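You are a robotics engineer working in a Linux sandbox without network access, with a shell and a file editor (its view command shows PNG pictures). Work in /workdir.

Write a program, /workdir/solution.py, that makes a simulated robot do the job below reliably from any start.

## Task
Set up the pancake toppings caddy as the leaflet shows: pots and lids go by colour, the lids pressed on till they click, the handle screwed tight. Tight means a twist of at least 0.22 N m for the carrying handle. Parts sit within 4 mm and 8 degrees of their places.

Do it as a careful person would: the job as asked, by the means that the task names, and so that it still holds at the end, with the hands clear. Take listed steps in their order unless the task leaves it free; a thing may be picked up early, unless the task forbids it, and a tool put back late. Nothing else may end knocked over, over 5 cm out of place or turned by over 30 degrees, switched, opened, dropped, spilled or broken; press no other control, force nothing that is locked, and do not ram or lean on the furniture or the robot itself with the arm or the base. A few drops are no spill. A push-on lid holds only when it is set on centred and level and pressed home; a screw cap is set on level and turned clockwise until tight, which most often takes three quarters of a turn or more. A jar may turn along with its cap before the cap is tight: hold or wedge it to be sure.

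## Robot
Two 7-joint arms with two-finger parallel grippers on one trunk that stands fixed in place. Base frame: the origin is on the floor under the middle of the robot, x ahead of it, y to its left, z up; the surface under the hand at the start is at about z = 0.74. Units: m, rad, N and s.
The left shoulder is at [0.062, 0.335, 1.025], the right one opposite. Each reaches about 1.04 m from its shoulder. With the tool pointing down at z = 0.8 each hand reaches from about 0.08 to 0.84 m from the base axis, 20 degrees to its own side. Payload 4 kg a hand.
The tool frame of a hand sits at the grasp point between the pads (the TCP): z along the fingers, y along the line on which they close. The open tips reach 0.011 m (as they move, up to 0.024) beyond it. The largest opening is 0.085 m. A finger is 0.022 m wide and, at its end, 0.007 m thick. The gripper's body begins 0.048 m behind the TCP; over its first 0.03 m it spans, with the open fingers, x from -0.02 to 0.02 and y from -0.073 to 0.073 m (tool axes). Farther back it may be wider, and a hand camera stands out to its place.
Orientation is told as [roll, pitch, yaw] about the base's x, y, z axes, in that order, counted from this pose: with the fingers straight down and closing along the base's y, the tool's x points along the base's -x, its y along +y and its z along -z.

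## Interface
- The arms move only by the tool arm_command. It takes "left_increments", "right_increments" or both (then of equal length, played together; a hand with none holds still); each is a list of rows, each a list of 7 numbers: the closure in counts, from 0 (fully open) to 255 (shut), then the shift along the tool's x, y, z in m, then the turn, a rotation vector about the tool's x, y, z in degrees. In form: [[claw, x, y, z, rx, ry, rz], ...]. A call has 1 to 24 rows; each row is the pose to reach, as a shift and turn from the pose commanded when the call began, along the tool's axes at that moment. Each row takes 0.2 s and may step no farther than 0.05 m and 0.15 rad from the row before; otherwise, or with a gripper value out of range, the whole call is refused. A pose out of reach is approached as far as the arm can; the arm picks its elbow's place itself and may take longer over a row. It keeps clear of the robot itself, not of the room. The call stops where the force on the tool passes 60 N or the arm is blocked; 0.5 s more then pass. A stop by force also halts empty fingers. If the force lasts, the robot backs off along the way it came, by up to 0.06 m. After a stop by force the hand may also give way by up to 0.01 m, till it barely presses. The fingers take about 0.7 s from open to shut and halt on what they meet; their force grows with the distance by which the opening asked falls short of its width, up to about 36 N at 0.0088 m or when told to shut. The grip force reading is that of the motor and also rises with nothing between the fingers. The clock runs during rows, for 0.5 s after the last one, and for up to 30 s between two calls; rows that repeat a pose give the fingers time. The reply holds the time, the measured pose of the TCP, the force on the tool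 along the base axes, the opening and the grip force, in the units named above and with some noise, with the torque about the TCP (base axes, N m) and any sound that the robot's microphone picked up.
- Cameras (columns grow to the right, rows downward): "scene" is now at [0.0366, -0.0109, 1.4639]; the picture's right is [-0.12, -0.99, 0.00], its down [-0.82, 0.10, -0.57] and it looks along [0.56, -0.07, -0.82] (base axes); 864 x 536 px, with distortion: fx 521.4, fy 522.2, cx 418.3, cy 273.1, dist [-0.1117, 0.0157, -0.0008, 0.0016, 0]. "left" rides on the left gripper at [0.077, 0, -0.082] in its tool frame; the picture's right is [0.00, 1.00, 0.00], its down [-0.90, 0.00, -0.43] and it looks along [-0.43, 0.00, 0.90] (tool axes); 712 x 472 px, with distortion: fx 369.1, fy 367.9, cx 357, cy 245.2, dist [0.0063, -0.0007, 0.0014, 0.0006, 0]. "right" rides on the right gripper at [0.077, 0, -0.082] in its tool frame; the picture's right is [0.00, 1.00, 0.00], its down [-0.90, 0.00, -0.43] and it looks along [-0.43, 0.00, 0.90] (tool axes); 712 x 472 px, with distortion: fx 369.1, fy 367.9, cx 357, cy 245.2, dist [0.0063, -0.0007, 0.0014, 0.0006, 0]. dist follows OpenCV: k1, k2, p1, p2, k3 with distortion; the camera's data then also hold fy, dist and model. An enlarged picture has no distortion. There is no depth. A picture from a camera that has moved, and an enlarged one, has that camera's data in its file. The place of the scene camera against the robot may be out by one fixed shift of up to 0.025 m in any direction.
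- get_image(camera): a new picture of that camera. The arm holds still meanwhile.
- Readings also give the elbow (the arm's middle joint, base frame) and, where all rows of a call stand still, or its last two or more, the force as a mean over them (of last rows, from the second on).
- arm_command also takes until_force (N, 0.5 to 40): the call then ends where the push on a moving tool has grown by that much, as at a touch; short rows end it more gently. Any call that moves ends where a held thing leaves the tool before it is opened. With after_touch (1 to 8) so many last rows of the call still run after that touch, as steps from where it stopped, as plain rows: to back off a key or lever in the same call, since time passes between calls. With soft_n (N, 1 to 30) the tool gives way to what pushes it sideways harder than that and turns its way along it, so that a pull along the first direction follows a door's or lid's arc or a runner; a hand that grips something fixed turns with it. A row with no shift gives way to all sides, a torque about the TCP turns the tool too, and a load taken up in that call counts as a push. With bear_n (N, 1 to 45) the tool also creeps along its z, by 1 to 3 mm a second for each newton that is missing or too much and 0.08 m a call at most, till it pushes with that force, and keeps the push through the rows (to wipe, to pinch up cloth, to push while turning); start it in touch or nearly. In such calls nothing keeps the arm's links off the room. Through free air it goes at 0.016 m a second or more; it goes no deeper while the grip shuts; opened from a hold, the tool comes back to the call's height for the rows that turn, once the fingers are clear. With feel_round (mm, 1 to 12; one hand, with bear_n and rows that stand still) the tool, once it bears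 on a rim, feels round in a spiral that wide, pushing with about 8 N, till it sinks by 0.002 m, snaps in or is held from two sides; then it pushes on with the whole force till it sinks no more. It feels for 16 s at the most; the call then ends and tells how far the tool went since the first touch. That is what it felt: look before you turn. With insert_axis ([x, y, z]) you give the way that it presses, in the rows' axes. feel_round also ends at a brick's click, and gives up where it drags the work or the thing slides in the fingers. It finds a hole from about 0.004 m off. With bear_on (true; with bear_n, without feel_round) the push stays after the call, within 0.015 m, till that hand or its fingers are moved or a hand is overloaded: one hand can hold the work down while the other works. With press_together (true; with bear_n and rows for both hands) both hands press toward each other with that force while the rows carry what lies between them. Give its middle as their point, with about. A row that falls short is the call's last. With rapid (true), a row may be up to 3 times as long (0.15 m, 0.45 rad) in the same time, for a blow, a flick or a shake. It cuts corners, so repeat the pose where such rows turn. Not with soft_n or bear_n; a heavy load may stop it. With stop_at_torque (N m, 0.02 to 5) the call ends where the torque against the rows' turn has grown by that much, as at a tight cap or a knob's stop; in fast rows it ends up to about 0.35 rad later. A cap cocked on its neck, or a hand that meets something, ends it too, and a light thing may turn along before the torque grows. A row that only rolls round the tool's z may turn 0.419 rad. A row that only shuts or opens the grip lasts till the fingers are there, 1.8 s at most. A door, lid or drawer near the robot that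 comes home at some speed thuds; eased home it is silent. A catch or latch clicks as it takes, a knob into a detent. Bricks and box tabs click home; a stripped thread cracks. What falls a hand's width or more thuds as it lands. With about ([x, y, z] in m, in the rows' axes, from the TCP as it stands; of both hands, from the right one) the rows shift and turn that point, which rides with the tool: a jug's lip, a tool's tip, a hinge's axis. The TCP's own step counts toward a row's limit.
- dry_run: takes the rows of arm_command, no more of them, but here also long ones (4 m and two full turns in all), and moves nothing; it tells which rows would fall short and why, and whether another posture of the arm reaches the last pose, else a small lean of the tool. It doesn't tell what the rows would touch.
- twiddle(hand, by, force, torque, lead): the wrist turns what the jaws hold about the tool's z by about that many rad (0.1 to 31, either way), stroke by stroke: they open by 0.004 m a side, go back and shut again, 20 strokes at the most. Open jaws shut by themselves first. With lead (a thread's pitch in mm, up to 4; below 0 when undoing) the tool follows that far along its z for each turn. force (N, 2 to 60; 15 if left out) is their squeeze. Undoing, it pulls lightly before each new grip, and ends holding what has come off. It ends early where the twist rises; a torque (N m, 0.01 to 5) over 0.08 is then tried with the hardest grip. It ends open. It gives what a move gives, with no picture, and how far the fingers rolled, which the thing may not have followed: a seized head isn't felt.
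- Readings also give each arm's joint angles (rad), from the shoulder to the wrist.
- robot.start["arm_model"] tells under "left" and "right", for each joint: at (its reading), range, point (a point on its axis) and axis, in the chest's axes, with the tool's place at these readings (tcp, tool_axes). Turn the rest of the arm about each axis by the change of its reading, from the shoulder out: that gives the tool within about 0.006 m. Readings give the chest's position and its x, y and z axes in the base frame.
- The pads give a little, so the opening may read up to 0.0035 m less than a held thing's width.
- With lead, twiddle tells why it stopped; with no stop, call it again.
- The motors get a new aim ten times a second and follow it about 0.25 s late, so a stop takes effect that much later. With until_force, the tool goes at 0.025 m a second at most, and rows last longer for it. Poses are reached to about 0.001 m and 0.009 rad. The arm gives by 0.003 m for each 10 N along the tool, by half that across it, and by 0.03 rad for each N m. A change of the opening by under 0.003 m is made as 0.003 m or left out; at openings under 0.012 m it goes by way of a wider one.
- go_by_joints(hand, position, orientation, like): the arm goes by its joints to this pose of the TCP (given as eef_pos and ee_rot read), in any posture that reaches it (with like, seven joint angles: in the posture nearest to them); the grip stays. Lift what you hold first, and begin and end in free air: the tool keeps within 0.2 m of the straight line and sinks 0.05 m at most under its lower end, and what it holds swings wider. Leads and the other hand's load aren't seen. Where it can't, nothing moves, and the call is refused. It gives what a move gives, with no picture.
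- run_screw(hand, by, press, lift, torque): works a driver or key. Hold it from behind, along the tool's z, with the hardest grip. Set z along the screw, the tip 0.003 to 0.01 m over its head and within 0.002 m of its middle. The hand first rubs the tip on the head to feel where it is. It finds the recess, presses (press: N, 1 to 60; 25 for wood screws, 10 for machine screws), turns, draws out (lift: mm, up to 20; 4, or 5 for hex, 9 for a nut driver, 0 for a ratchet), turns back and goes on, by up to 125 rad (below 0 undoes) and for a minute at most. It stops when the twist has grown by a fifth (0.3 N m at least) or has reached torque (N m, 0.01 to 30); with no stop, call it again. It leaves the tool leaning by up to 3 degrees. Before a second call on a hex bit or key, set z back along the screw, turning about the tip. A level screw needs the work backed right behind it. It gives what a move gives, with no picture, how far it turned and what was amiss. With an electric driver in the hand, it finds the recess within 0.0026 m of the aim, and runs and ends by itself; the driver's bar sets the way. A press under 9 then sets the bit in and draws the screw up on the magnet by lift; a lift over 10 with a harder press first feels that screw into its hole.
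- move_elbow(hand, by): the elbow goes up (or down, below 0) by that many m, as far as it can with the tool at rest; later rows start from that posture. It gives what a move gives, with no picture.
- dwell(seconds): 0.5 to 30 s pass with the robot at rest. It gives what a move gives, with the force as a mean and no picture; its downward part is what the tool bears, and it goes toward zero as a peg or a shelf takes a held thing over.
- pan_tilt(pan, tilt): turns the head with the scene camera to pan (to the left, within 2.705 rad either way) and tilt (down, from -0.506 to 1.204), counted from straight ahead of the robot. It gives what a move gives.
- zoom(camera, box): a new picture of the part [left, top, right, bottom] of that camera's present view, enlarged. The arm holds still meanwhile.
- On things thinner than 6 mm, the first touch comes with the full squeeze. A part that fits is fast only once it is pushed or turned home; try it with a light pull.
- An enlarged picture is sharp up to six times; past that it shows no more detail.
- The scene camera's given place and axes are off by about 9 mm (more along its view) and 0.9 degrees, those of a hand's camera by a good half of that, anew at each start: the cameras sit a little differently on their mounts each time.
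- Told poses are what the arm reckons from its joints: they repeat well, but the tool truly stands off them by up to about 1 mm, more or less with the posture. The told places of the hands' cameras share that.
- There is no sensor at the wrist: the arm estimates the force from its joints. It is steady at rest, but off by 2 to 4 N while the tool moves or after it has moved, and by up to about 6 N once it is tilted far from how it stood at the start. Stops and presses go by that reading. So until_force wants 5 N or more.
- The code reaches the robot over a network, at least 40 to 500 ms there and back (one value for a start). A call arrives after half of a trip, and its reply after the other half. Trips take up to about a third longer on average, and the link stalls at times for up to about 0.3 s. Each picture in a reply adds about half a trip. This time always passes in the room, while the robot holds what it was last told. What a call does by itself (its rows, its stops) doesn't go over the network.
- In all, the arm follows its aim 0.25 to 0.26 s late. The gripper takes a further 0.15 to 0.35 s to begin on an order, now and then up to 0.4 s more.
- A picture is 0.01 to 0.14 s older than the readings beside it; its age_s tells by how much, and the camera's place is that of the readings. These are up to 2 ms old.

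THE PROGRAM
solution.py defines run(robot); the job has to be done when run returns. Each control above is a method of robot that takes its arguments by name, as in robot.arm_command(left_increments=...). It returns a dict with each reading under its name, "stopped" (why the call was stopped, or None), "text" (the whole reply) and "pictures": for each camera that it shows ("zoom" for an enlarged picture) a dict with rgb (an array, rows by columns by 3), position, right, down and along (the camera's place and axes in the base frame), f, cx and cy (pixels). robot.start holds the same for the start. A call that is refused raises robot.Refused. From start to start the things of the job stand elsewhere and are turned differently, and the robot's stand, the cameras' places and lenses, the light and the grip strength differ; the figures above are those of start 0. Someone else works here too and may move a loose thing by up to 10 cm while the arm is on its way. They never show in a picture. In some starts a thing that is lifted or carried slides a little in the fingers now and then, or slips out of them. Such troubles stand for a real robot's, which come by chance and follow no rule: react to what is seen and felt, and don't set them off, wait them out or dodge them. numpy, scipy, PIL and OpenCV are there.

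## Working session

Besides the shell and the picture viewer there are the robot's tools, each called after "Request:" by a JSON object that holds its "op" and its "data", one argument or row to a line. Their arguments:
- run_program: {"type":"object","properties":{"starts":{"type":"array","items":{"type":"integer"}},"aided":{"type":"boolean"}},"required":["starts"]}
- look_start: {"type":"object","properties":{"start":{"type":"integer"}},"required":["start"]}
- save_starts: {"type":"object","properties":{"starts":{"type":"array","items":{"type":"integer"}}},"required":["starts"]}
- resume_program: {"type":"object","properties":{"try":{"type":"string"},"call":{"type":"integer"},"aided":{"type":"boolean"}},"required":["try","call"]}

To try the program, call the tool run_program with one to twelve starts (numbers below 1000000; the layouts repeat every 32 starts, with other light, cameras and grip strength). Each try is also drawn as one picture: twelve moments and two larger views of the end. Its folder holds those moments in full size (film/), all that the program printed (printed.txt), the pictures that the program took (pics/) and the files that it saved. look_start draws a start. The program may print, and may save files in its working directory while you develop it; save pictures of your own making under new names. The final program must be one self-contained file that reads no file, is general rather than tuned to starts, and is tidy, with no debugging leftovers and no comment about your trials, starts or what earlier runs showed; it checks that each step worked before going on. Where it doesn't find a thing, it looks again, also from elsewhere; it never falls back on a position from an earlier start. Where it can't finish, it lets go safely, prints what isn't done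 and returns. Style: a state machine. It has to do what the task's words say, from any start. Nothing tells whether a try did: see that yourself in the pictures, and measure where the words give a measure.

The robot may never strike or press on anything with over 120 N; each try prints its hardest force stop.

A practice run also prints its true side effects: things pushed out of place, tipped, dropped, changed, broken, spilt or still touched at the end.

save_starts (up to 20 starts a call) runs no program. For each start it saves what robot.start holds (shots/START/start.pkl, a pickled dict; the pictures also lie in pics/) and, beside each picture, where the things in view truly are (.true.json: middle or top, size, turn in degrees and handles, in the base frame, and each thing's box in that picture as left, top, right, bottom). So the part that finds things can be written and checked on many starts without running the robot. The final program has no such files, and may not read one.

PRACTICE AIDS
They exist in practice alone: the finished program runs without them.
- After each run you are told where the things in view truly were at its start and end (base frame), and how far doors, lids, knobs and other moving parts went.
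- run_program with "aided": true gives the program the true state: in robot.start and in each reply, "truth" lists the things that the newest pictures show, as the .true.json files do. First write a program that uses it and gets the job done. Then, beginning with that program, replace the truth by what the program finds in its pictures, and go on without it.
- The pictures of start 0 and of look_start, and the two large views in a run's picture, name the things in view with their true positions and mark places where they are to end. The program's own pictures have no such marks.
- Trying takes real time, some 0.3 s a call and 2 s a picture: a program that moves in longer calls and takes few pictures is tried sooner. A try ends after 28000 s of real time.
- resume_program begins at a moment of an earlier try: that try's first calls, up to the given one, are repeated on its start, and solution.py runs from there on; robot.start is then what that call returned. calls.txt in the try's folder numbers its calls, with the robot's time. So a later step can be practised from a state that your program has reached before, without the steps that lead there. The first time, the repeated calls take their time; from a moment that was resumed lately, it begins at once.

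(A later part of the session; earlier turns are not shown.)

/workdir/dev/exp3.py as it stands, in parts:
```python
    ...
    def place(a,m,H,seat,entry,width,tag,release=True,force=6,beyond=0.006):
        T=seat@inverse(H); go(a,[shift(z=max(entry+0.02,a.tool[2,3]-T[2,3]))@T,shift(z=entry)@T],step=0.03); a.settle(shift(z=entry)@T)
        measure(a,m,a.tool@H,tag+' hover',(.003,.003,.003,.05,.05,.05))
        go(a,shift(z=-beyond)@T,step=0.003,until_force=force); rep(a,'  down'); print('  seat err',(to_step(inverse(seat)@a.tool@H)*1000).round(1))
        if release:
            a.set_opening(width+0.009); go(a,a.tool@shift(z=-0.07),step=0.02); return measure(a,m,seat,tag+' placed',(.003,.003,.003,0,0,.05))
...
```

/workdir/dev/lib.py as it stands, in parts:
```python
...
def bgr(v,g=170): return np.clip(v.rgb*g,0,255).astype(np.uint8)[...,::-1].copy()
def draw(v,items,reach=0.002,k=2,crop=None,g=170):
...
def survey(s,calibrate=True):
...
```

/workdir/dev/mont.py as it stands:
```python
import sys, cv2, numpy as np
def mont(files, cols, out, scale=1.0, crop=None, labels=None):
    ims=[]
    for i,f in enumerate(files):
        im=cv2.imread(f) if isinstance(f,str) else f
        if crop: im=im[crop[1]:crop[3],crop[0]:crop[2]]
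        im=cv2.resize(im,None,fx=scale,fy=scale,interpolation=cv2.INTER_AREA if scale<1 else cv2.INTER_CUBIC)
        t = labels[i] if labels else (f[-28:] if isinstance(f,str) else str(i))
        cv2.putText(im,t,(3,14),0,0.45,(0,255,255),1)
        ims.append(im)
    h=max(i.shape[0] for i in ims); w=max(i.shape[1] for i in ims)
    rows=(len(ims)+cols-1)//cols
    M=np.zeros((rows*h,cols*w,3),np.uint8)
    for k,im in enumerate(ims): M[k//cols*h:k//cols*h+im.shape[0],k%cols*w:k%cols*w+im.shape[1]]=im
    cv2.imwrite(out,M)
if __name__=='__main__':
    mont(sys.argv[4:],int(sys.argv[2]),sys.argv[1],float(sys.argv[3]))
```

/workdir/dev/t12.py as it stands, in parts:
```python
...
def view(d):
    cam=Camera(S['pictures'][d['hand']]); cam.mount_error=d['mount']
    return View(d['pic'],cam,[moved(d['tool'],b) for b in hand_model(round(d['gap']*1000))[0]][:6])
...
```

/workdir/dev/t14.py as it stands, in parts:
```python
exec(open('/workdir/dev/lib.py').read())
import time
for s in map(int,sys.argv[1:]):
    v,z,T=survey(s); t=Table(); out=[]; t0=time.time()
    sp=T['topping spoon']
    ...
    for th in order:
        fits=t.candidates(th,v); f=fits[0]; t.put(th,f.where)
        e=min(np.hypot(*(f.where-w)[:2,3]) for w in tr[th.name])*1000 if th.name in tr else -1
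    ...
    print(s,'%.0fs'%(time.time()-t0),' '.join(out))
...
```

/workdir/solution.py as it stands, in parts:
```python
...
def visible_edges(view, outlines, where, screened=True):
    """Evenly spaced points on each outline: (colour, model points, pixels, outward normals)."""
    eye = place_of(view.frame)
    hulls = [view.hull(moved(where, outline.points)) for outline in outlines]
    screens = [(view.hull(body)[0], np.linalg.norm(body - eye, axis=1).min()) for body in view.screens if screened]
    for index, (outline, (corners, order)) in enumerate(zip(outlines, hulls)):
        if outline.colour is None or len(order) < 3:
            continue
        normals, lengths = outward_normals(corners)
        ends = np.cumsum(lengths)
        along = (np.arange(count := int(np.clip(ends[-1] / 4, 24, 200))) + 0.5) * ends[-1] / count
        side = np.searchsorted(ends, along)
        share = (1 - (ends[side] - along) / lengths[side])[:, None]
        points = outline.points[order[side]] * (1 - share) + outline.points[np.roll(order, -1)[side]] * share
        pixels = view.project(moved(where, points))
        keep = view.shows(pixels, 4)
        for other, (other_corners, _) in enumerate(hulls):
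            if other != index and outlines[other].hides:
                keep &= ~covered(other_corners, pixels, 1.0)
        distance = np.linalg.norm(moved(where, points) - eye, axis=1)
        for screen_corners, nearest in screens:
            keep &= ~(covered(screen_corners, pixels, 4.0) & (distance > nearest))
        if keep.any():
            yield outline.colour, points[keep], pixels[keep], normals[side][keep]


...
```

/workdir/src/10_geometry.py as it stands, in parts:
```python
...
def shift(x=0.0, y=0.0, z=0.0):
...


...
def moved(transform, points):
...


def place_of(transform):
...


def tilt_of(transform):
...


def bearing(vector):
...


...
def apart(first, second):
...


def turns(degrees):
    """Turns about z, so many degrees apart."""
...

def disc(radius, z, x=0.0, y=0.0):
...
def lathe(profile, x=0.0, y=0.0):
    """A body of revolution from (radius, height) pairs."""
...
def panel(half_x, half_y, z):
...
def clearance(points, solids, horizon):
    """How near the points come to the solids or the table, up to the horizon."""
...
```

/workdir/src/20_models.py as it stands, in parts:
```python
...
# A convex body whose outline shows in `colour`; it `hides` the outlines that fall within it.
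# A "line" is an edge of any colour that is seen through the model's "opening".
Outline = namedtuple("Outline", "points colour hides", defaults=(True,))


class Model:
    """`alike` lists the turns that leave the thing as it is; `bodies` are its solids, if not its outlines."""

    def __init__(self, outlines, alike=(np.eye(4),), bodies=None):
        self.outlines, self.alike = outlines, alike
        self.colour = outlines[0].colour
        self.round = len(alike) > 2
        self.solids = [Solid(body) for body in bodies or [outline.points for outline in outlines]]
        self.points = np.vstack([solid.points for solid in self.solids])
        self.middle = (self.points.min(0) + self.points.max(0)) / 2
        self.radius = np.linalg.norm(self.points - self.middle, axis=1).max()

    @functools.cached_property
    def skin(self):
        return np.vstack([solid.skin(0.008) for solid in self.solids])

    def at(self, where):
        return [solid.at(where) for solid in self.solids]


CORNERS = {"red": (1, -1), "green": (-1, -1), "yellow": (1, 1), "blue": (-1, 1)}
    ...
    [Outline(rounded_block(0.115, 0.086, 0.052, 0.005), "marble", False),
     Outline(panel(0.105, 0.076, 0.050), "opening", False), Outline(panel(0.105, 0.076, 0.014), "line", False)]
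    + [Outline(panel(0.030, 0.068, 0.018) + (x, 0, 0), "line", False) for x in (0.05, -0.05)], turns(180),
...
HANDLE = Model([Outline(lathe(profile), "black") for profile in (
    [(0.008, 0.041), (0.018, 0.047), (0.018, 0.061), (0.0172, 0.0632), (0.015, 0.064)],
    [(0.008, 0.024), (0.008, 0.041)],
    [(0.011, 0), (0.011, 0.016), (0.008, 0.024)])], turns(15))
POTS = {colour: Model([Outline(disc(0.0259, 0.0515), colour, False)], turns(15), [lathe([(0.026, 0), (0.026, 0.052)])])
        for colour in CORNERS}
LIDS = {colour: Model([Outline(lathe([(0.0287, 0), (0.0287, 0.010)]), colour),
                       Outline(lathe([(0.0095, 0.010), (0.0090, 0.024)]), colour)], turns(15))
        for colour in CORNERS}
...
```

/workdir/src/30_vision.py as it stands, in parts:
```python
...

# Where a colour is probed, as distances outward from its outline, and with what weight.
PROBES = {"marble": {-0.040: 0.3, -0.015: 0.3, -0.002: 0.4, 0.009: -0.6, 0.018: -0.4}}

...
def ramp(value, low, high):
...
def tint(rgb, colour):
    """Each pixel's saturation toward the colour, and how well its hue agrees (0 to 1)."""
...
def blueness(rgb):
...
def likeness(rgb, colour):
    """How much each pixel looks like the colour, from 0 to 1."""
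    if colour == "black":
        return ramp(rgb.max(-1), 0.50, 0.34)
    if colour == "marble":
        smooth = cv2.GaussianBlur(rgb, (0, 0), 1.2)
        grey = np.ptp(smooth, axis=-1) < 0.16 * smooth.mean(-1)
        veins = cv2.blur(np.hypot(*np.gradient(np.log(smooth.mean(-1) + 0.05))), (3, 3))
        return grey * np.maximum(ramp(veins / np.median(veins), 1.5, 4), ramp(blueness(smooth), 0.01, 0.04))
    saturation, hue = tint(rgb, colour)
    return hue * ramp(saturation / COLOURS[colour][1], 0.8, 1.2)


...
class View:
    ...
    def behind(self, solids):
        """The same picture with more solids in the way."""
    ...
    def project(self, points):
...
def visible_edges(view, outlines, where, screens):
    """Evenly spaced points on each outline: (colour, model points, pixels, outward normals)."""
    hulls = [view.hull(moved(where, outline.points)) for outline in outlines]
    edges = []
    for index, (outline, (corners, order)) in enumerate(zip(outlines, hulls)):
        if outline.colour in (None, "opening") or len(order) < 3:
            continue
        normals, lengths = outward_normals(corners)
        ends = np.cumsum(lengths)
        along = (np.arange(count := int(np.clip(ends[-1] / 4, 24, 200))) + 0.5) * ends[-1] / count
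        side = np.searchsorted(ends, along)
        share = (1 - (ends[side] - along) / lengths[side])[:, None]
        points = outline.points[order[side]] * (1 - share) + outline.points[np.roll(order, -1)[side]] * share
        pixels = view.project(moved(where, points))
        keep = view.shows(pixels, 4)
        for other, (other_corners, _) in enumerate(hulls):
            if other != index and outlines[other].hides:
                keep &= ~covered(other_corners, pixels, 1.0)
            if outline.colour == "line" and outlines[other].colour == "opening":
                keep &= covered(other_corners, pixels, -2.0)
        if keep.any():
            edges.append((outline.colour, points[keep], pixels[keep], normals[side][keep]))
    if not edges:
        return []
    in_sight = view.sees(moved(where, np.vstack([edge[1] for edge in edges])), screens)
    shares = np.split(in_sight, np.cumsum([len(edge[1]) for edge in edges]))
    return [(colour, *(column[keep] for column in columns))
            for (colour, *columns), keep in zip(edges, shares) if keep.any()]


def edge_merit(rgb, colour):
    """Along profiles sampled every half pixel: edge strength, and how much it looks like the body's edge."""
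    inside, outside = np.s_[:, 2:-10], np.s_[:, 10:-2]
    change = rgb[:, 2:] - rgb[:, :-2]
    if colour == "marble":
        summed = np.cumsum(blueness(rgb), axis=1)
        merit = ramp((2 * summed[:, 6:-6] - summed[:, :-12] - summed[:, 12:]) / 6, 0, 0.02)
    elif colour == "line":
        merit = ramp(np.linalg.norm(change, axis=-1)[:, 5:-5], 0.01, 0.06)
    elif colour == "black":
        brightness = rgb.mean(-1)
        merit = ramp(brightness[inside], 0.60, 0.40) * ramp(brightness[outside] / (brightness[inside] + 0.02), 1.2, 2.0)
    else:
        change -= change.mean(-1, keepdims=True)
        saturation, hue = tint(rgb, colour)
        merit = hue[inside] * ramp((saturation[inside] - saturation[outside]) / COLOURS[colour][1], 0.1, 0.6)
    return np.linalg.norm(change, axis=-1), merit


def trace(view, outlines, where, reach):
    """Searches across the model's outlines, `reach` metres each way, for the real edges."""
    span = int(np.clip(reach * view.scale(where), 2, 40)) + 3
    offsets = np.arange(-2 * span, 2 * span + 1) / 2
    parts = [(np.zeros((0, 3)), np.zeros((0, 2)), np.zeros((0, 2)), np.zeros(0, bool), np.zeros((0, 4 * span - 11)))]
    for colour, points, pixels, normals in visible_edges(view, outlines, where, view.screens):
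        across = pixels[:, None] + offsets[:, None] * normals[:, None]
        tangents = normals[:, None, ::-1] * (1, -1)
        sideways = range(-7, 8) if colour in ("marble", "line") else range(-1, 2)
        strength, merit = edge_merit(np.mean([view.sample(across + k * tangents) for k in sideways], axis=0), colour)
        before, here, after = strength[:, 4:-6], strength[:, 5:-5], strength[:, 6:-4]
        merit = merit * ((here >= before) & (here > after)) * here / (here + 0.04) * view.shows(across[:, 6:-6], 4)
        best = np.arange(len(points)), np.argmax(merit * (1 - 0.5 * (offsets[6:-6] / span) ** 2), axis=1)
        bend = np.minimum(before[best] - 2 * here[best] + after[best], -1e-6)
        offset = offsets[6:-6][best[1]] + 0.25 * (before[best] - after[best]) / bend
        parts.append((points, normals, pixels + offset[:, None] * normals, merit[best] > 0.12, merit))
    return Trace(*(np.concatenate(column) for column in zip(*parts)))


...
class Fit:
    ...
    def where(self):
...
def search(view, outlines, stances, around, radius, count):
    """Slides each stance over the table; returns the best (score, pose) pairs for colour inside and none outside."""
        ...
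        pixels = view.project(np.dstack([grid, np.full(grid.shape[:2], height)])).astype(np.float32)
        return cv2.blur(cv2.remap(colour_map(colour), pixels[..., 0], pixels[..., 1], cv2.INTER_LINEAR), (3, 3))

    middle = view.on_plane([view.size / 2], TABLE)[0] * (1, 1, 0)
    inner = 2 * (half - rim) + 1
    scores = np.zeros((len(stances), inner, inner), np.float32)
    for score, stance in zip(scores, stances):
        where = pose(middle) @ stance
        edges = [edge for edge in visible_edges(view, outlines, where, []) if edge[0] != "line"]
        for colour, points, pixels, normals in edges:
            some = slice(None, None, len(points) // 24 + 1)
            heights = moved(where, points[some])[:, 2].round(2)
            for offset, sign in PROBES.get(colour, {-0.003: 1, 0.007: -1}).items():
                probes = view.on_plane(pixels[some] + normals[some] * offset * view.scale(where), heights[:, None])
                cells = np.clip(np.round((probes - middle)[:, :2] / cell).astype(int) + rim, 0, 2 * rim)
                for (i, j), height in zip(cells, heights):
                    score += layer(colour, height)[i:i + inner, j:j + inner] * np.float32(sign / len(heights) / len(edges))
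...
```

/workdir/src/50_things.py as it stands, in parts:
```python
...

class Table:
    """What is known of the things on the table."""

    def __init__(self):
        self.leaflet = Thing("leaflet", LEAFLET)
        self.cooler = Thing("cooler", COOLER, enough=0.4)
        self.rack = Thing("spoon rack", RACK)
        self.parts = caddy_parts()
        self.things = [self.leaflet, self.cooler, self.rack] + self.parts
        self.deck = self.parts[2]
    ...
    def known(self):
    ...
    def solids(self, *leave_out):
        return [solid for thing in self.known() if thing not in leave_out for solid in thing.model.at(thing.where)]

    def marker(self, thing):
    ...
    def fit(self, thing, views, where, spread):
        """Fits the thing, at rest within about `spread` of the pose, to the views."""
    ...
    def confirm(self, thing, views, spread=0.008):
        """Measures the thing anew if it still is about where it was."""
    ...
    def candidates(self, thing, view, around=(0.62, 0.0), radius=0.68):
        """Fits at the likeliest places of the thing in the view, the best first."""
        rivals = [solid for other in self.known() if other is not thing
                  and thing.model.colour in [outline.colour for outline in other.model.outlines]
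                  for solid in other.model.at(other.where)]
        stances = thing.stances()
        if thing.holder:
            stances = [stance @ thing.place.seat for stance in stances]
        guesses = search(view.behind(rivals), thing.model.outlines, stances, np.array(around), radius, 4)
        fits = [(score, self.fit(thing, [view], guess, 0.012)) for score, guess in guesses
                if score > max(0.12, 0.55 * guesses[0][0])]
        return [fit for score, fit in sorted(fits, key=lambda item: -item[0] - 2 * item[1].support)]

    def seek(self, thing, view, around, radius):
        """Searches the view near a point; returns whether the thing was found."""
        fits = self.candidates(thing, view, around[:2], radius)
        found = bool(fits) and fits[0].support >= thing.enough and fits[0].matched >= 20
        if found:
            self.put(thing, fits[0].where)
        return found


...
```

View /tmp/a.png

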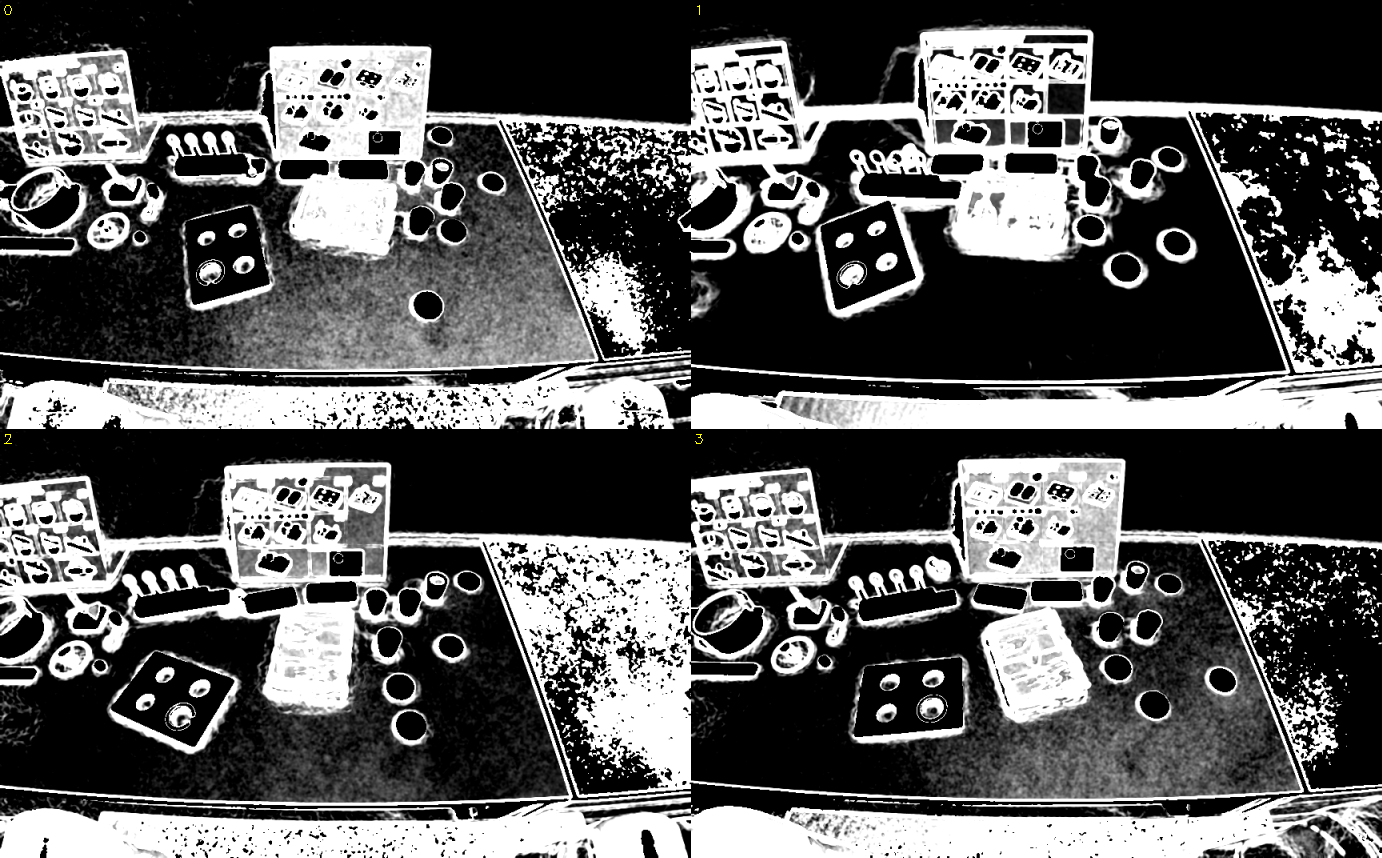

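```bash
cd /workdir && python3 - <<'EOF'
p='src/30_vision.py'; s=open(p).read()
old=s[s.index('    if colour == "marble":\n        smooth'):s.index('    saturation, hue = tint(rgb, colour)\n    return hue')]
s=s.replace(old,'''    if colour == "marble":
        grey = np.ptp(cv2.blur(rgb, (3, 3)), axis=-1) < 0.14 * rgb.mean(-1)
        blue = cv2.GaussianBlur(blueness(rgb) * grey, (0, 0), 1.5)
        return np.where(grey, ramp(cv2.dilate(blue, np.ones((5, 5))), -0.01, 0.05), 0.3)
''')
s=s.replace('''{"marble": {-0.040: 0.3, -0.015: 0.3, -0.002: 0.4, 0.009: -0.6, 0.018: -0.4}}''','''{"marble": {-0.045: 0.4, -0.025: 0.3, -0.005: 0.3, 0.010: -0.5, 0.020: -0.5}}''')
s=s.replace('''        if outline.colour in (None, "opening") or len(order) < 3:''','''        if outline.colour is None or len(order) < 3:''')
s=s.replace('''    elif colour == "line":''','''    elif colour in LINES:''')
s=s.replace('''if colour in ("marble", "line") else''','''if colour in ("marble", *LINES) else''')
s=s.replace('''if edge[0] != "line"]''','''if edge[0] not in LINES]''')
s=s.replace('''# Where a colour is probed''','''LINES = ("opening", "line")

# Where a colour is probed''')
s=s.replace('''merit = ramp(np.linalg.norm(change, axis=-1)[:, 5:-5], 0.01, 0.06)''','''merit = ramp(np.linalg.norm(change, axis=-1)[:, 5:-5], 0.01, 0.08)''')
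open(p,'w').write(s)
p='src/20_models.py'; s=open(p).read()
s=s.replace('panel(0.105, 0.076, 0.050), "opening"','panel(0.105, 0.076, 0.0485), "opening"')
s=s.replace('''# A "line" is an edge of any colour that is seen through the model's "opening".''','''# An "opening" is an edge of any colour, and a "line" is such an edge seen through the opening.''')
open(p,'w').write(s)
p='src/50_things.py'; s=open(p).read()
old=s[s.index('        rivals = ['):s.index('    def seek(')]
s=s.replace(old,'''        others = [other for other in self.known() if thing not in (other, other.holder) and other is not thing.holder]
        rivals = [other for other in others if other is self.leaflet
                  or thing.model.colour in [outline.colour for outline in other.model.outlines]]
        stances = thing.stances()
        if thing.holder:
            stances = [stance @ thing.place.seat for stance in stances]
        guesses = search(view.behind(solids_of(rivals)), thing.model.outlines, stances, np.array(around), radius, 5)
        fits = [(score, self.fit(thing, [view], guess, min(thing.model.radius / 4, 0.035))) for score, guess in guesses
                if score > max(0.12, 0.55 * guesses[0][0])]
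        return [fit for score, fit in sorted(fits, key=lambda item: -item[0] - 2 * item[1].support)
                if clearance(moved(fit.where, thing.model.skin) + (0, 0, 0.003), solids_of(others), 0) > -0.006]

''')
s=s.replace('''        return [solid for thing in self.known() if thing not in leave_out for solid in thing.model.at(thing.where)]
''','''        return solids_of(thing for thing in self.known() if thing not in leave_out)
''')
s=s.replace('''class Table:
''','''def solids_of(things):
    return [solid for thing in things for solid in thing.model.at(thing.where)]


class Table:
''')
open(p,'w').write(s)
EOF
sed -i 's/f=fits\[0\]; t.put(th,f.where)/f=fits[0] if fits else None\n        if f is None: out.append(th.name+" NONE!!"); continue\n        t.put(th,f.where)/' dev/t14.py
python3 dev/t14.py 0 1 2 3 4 5 6 7 > /tmp/a.txt & python3 dev/t14.py 8 9 10 11 12 13 14 15 > /tmp/b.txt; wait; cat /tmp/a.txt /tmp/b.txt
```

```text
0 6s llet 0.89/-1 deck 0.95/0 sack 0.94/3 cler 0.61/1 iack 0.86/0 iack 0.80/1 rlid 1.00/0 glid 1.00/0 ylid 0.97/0 blid 0.79/2 hdle 1.00/-1 rpot 0.79/1 gpot 0.88/0 ypot 0.75/0 bpot 0.46/22!!
1 6s llet 0.92/-1 deck 0.82/0 sack 0.93/1 cler 0.67/3 iack 0.93/0 iack 0.65/1 rlid 1.00/0 glid 1.00/0 ylid 1.00/0 blid 0.82/4 hdle 0.96/-1 rpot 0.83/1 gpot 0.79/1 ypot 0.79/1 bpot 0.42/41!!
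2 6s llet 0.93/-1 deck 0.86/4 sack 0.88/5 cler 0.63/1 iack 1.00/0 iack 0.69/1 rlid 1.00/0 glid 1.00/0 ylid 1.00/0 blid 0.82/6 hdle 0.98/-1 rpot 0.88/1 gpot 0.75/1 ypot 0.75/2 bpot 0.54/16!!
3 5s llet 0.86/-1 deck 0.91/0 sack 0.88/3 cler 0.62/11!! iack 0.95/1 iack 0.90/0 rlid 1.00/0 glid 1.00/0 ylid 1.00/0 blid 0.91/5 hdle 0.93/-1 rpot 0.83/2 gpot 0.79/1 ypot 0.79/1 bpot 0.42/44!!
4 5s llet 0.88/-1 deck 0.91/0 sack 0.91/1 cler 0.67/3 iack 0.86/0 iack 0.83/0 rlid 1.00/0 glid 1.00/0 ylid 1.00/0 blid 0.86/4 hdle 0.86/-1 rpot 0.79/1 gpot 0.88/2 ypot 0.75/2 bpot 0.62/41!!
5 5s llet 0.93/-1 deck 0.97/0 sack 0.91/2 cler 0.72/2 iack 0.96/2 iack 0.85/1 rlid 0.96/0 glid 0.96/0 ylid 0.96/0 blid 0.77/3 hdle 0.64/-1 rpot 0.79/0 gpot 0.79/1 ypot 0.67/1 bpot 0.75/50!!
6 5s llet 0.91/-1 deck 0.81/0 sack 0.99/2 cler 0.57/1 iack 0.88/0 iack 0.82/0 rlid 1.00/0 glid 0.96/0 ylid 1.00/0 blid 0.73/1 hdle 1.00/-1 rpot 0.79/1 gpot 0.79/2 ypot 0.79/2 bpot 0.50/46!!
7 5s llet 0.92/-1 deck 0.85/0 sack 0.84/2 cler 0.63/2 iack 0.85/0 iack 0.70/1 rlid 1.00/0 glid 1.00/0 ylid 1.00/0 blid 0.92/3 hdle 0.79/-1 rpot 0.83/1 gpot 0.83/1 ypot 0.75/2 bpot 0.75/45!!
8 6s llet 0.93/-1 deck 0.84/0 sack 0.97/2 cler 0.60/2 iack 1.00/1 iack 0.93/0 rlid 1.00/0 glid 0.79/0 ylid 0.96/0 blid 0.57/0 hdle 1.00/-1 rpot 0.79/0 gpot 0.75/1 ypot 0.79/1 bpot 0.38/18!!
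9 6s llet 0.91/-1 deck 0.85/0 sack 0.94/2 cler 0.52/9!! iack 1.00/0 iack 0.69/1 rlid 1.00/0 glid 1.00/0 ylid 1.00/0 blid 0.78/1 hdle 0.57/-1 rpot 0.83/1 gpot 0.83/1 ypot 0.75/2 bpot 0.58/41!!
10 5s llet 0.92/-1 deck 0.91/0 sack 0.96/2 cler 0.65/2 iack 0.95/0 iack 0.97/0 rlid 1.00/0 glid 1.00/0 ylid 1.00/0 blid 0.77/1 hdle 0.96/-1 rpot 0.79/1 gpot 0.79/2 ypot 0.79/1 bpot 0.42/44!!
11 5s llet 0.90/-1 deck 0.95/0 sack 0.92/1 cler 0.70/1 iack 1.00/0 iack 0.68/0 rlid 1.00/0 glid 1.00/0 ylid 0.96/0 blid 0.77/3 hdle 1.00/-1 rpot 0.88/0 gpot 0.83/1 ypot 0.79/2 bpot 0.71/46!!
12 5s llet 0.94/-1 deck 0.91/0 sack 0.95/2 cler 0.64/1 iack 0.93/1 iack 0.67/0 rlid 1.00/0 glid 1.00/0 ylid 1.00/0 blid 0.79/1 hdle 0.97/-1 rpot 0.79/0 gpot 0.75/0 ypot 0.75/1 bpot 0.62/44!!
13 5s llet 0.91/-1 deck 0.91/0 sack 0.95/3 cler 0.61/2 iack 0.82/0 iack 0.72/2 rlid 1.00/0 glid 1.00/0 ylid 1.00/0 blid 0.82/4 hdle 0.96/-1 rpot 0.83/1 gpot 0.83/1 ypot 0.83/1 bpot 0.33/13!!
14 5s llet 0.87/-1 deck 0.90/0 sack 0.92/1 cler 0.62/2 iack 0.74/0 iack 0.77/1 rlid 0.96/0 glid 1.00/0 ylid 1.00/0 blid 0.88/2 hdle 0.83/-1 rpot 0.83/0 gpot 0.83/2 ypot 0.75/1 bpot 0.42/42!!
15 5s llet 0.90/-1 deck 0.90/0 sack 0.92/2 cler 0.60/2 iack 0.85/0 iack 0.61/0 rlid 1.00/0 glid 1.00/0 ylid 1.00/0 blid 0.83/4 hdle 0.87/-1 rpot 0.79/1 gpot 0.83/1 ypot 0.75/1 bpot 0.54/44!!
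```

```bash
cd /workdir && cat > dev/t15.py <<'EOF'
exec(open('/workdir/dev/lib.py').read())
ims=[]
for s in map(int,sys.argv[1:]):
    v,z,T=survey(s); w=T['sour cream pot'][0]; l=T['blue pot lid'][0]
    c=v.project((place_of(w)+place_of(l))/2+(0,0,.02)).astype(int)
    sl=np.s_[max(c[1]-45,0):c[1]+45,c[0]-55:c[0]+55]
    a=cv2.resize(bgr(v)[sl],(330,270),interpolation=cv2.INTER_CUBIC)
    b=cv2.cvtColor(cv2.resize((likeness(v.rgb,'blue')*255).astype(np.uint8)[sl],(330,270)),cv2.COLOR_GRAY2BGR)
    d=cv2.resize(draw(v,[(POTS['blue'].outlines,w),(LIDS['blue'].outlines,l)],0.003,k=3)[3*max(c[1]-45,0):3*c[1]+135,3*c[0]-165:3*c[0]+165],(330,270))
    ims.append(np.vstack([a,b,d]))
cv2.imwrite('/tmp/a.png',np.hstack(ims))
EOF
python3 dev/t15.py 0 2 3 5 9
```

```text
(no output)
```

View /tmp/a.png

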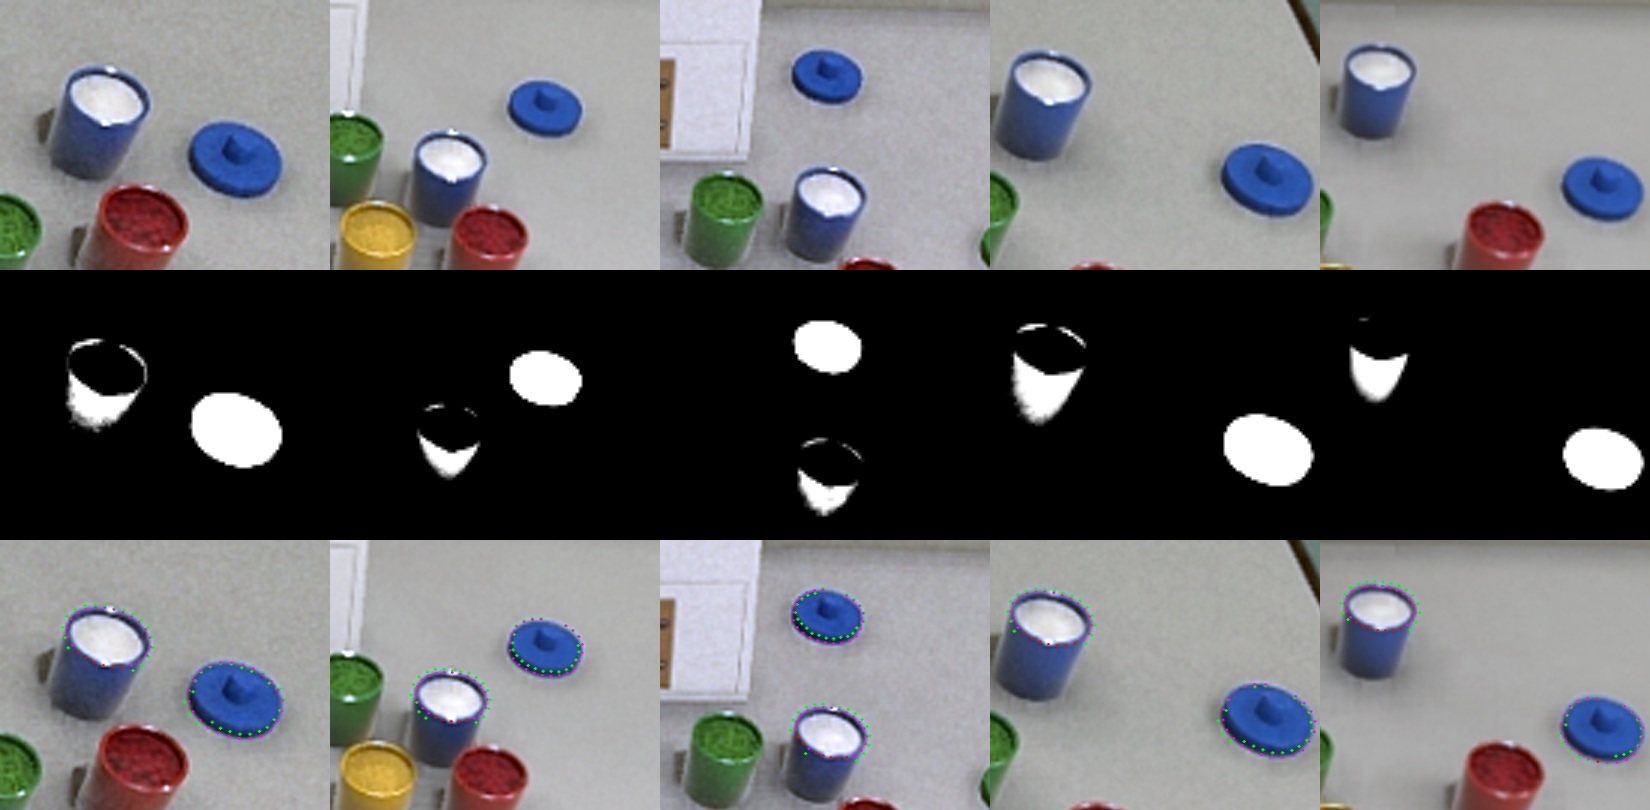

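```bash
cd /workdir && python3 - <<'EOF'
p='src/20_models.py'; s=open(p).read()
s=s.replace('''    """`alike` lists the turns that leave the thing as it is; `bodies` are its solids, if not its outlines."""

    def __init__(self, outlines, alike=(np.eye(4),), bodies=None):
        self.outlines, self.alike = outlines, alike
''','''    """`alike` lists the turns that leave the thing as it is.

    Its solid `bodies`, and the `patches` of colour by which it is searched for, default to its outlines.
    """

    def __init__(self, outlines, alike=(np.eye(4),), bodies=None, patches=None):
        self.outlines, self.alike = outlines, alike
        self.patches = patches or outlines[:1] + [outline for outline in outlines[1:] if outline.colour not in LINES]
''')
s=s.replace('''outlines[:1] + [outline for outline in outlines[1:] if outline.colour not in LINES]''','''[outline for outline in outlines if outline.colour not in LINES]''')
s=s.replace('''defaults=(True,))
''','''defaults=(True,))
LINES = ("opening", "line")
''')
old=s[s.index('POTS = '):s.index('LIDS = ')]
s=s.replace(old,'''POT_BODY = lathe([(0.026, 0), (0.026, 0.052)])
POTS = {colour: Model([Outline(disc(0.0259, 0.0515), colour, False)], turns(15), [POT_BODY],
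                      [Outline(POT_BODY, colour)] + [Outline(disc(0.022, 0.049), "cream")] * (colour == "blue"))
        for colour in CORNERS}
''')
s=s.replace('''[Outline(POT_BODY, colour)] +''','''[Outline(POT_BODY, colour, False)] +''')
open(p,'w').write(s)
p='src/30_vision.py'; s=open(p).read()
s=s.replace('''LINES = ("opening", "line")

''','')
s=s.replace('''        edges = [edge for edge in visible_edges(view, outlines, where, []) if edge[0] not in LINES]
''','''        edges = visible_edges(view, outlines, where, [])
''')
s=s.replace('''    if colour == "marble":
        grey''','''    if colour == "cream":
        return ramp(rgb.min(-1) / cv2.blur(rgb.mean(-1), (61, 61)), 1.1, 1.3)
    if colour == "marble":
        grey''')
open(p,'w').write(s)
p='src/50_things.py'; s=open(p).read()
s=s.replace('thing.model.outlines, stances','thing.model.patches, stances')
open(p,'w').write(s)
EOF
python3 dev/t14.py 0 1 2 3 4 5 6 7 > /tmp/a.txt & python3 dev/t14.py 8 9 10 11 12 13 14 15 > /tmp/b.txt; wait; cat /tmp/a.txt /tmp/b.txt | cut -d' ' -f1,23-
```

```text
0 hdle 1.00/-1 rpot 0.83/1 gpot 0.79/0 ypot 0.71/0 bpot 0.54/2
1 hdle 0.96/-1 rpot 0.92/0 gpot 0.88/2 ypot 0.75/1 bpot 0.50/3
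2 hdle 0.98/-1 rpot 0.83/1 gpot 0.79/1 ypot 0.75/2 bpot 0.50/3
3 hdle 0.93/-1 rpot 0.83/2 gpot 0.79/1 ypot 0.79/1 bpot 0.50/3
4 hdle 0.86/-1 rpot 0.79/1 gpot 0.88/2 ypot 0.71/2 bpot 0.46/4
5 hdle 0.64/-1 rpot 0.79/0 gpot 0.71/0 ypot 0.62/1 bpot 0.58/2
6 hdle 1.00/-1 rpot 0.79/1 gpot 0.79/1 ypot 0.75/2 bpot 0.50/4
7 hdle 0.79/-1 rpot 0.83/1 gpot 0.79/1 ypot 0.75/2 bpot 0.54/3
8 hdle 1.00/-1 rpot 0.79/0 gpot 0.75/1 ypot 0.75/1 bpot 0.54/3
9 hdle 0.57/-1 rpot 0.79/1 gpot 0.79/1 ypot 0.75/2 bpot 0.50/5
10 hdle 0.96/-1 rpot 0.79/1 gpot 0.79/2 ypot 0.79/1 bpot 0.58/4
11 hdle 1.00/-1 rpot 0.83/0 gpot 0.88/1 ypot 0.79/2 bpot 0.54/4
12 hdle 0.97/-1 rpot 0.83/0 gpot 0.79/0 ypot 0.71/0 bpot 0.54/5
13 hdle 0.96/-1 rpot 0.79/1 gpot 0.83/1 ypot 0.83/1 bpot 0.50/3
14 hdle 0.83/-1 rpot 0.75/0 gpot 0.83/2 ypot 0.75/1 bpot 0.54/3
15 hdle 0.87/-1 rpot 0.83/0 gpot 0.79/1 ypot 0.79/1 bpot 0.46/3
```

```bash
cd /workdir && cat > dev/t15.py <<'EOF'
exec(open('/workdir/dev/lib.py').read())
ims=[]; H={}
for s in range(16):
    v,z,T=survey(s); t=Table()
    for th in [t.leaflet,t.deck,t.rack,t.cooler]+t.parts[:2]: t.put(th,t.candidates(th,v)[0].where)
    h=t.parts[3]; t.confirm(t.rack,[z])
    c=t.candidates(h,v); f=t.candidates(h,z,place_of(c[0].where)[:2],0.03)[0]
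    print(s,len(c),'%.2f %.2f n=%d'%(c[0].support,f.support,f.matched),'d %.0f'%(1000*apart(f.where,c[0].where)),place_of(f.where),'tilt %.0f az %.0f'%(np.degrees(tilt_of(f.where)),np.degrees(bearing(f.where[:3,2]))), 'clear %.0f'%(1000*clearance(moved(f.where,HANDLE.skin)+(0,0,.02),[x.at(shift(z=.02)) for x in t.solids(h)],0.05)))
    H[s]=f.where
    c=z.project(moved(f.where,HANDLE.middle)).astype(int)*2
    im=cv2.copyMakeBorder(draw(z.behind(t.solids(h)),[(HANDLE.outlines,f.where)],0.003,k=2),200,200,200,200,0)
    ims.append(im[c[1]+50:c[1]+350,c[0]+10:c[0]+390])
pickle.dump(H,open('dev/handles.pkl','wb'))
mont(ims,4,'/tmp/a.png',1)
EOF
python3 dev/t15.py
```

```text
0 5 0.52 0.83 n=38 d 60 [0.8677 0.2289 0.7517] tilt 84 az 177 clear 48
1 4 0.96 0.75 n=53 d 2 [0.7192 0.2081 0.7517] tilt 84 az -44 clear 8
2 3 0.98 0.65 n=45 d 2 [0.7257 0.1219 0.7522] tilt 84 az 69 clear 50
3 4 0.97 0.46 n=23 d 2 [0.7685 0.2509 0.7516] tilt 84 az -159 clear -5
4 5 0.86 0.65 n=40 d 1 [0.7879 0.0709 0.7506] tilt 82 az -147 clear 14
5 5 0.64 0.59 n=39 d 1 [0.7685 0.1262 0.7502] tilt 81 az 156 clear -4
6 4 1.00 0.65 n=41 d 1 [0.6859 0.2712 0.7503] tilt 81 az -138 clear 15
7 5 0.79 0.54 n=34 d 1 [0.749  0.1998 0.7502] tilt 82 az 164 clear -3
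8 3 1.00 0.79 n=42 d 2 [0.7328 0.2376 0.7515] tilt 83 az 12 clear 28
9 5 0.57 0.27 n=14 d 7 [0.7968 0.317  0.7521] tilt 81 az 140 clear 48
10 3 0.96 0.57 n=39 d 3 [0.6797 0.3032 0.7513] tilt 83 az -43 clear 1
11 4 1.00 0.71 n=42 d 2 [0.8538 0.2823 0.7505] tilt 81 az -136 clear 50
12 4 0.97 0.64 n=45 d 1 [0.6595 0.2175 0.7498] tilt 81 az 140 clear 1
13 4 0.96 0.52 n=43 d 2 [0.6424 0.2973 0.7515] tilt 83 az -64 clear 24
14 4 0.83 0.77 n=56 d 18 [0.6869 0.0837 0.7513] tilt 84 az 4 clear 30
15 4 0.87 0.64 n=50 d 1 [0.6334 0.1993 0.7512] tilt 83 az 108 clear 6
```

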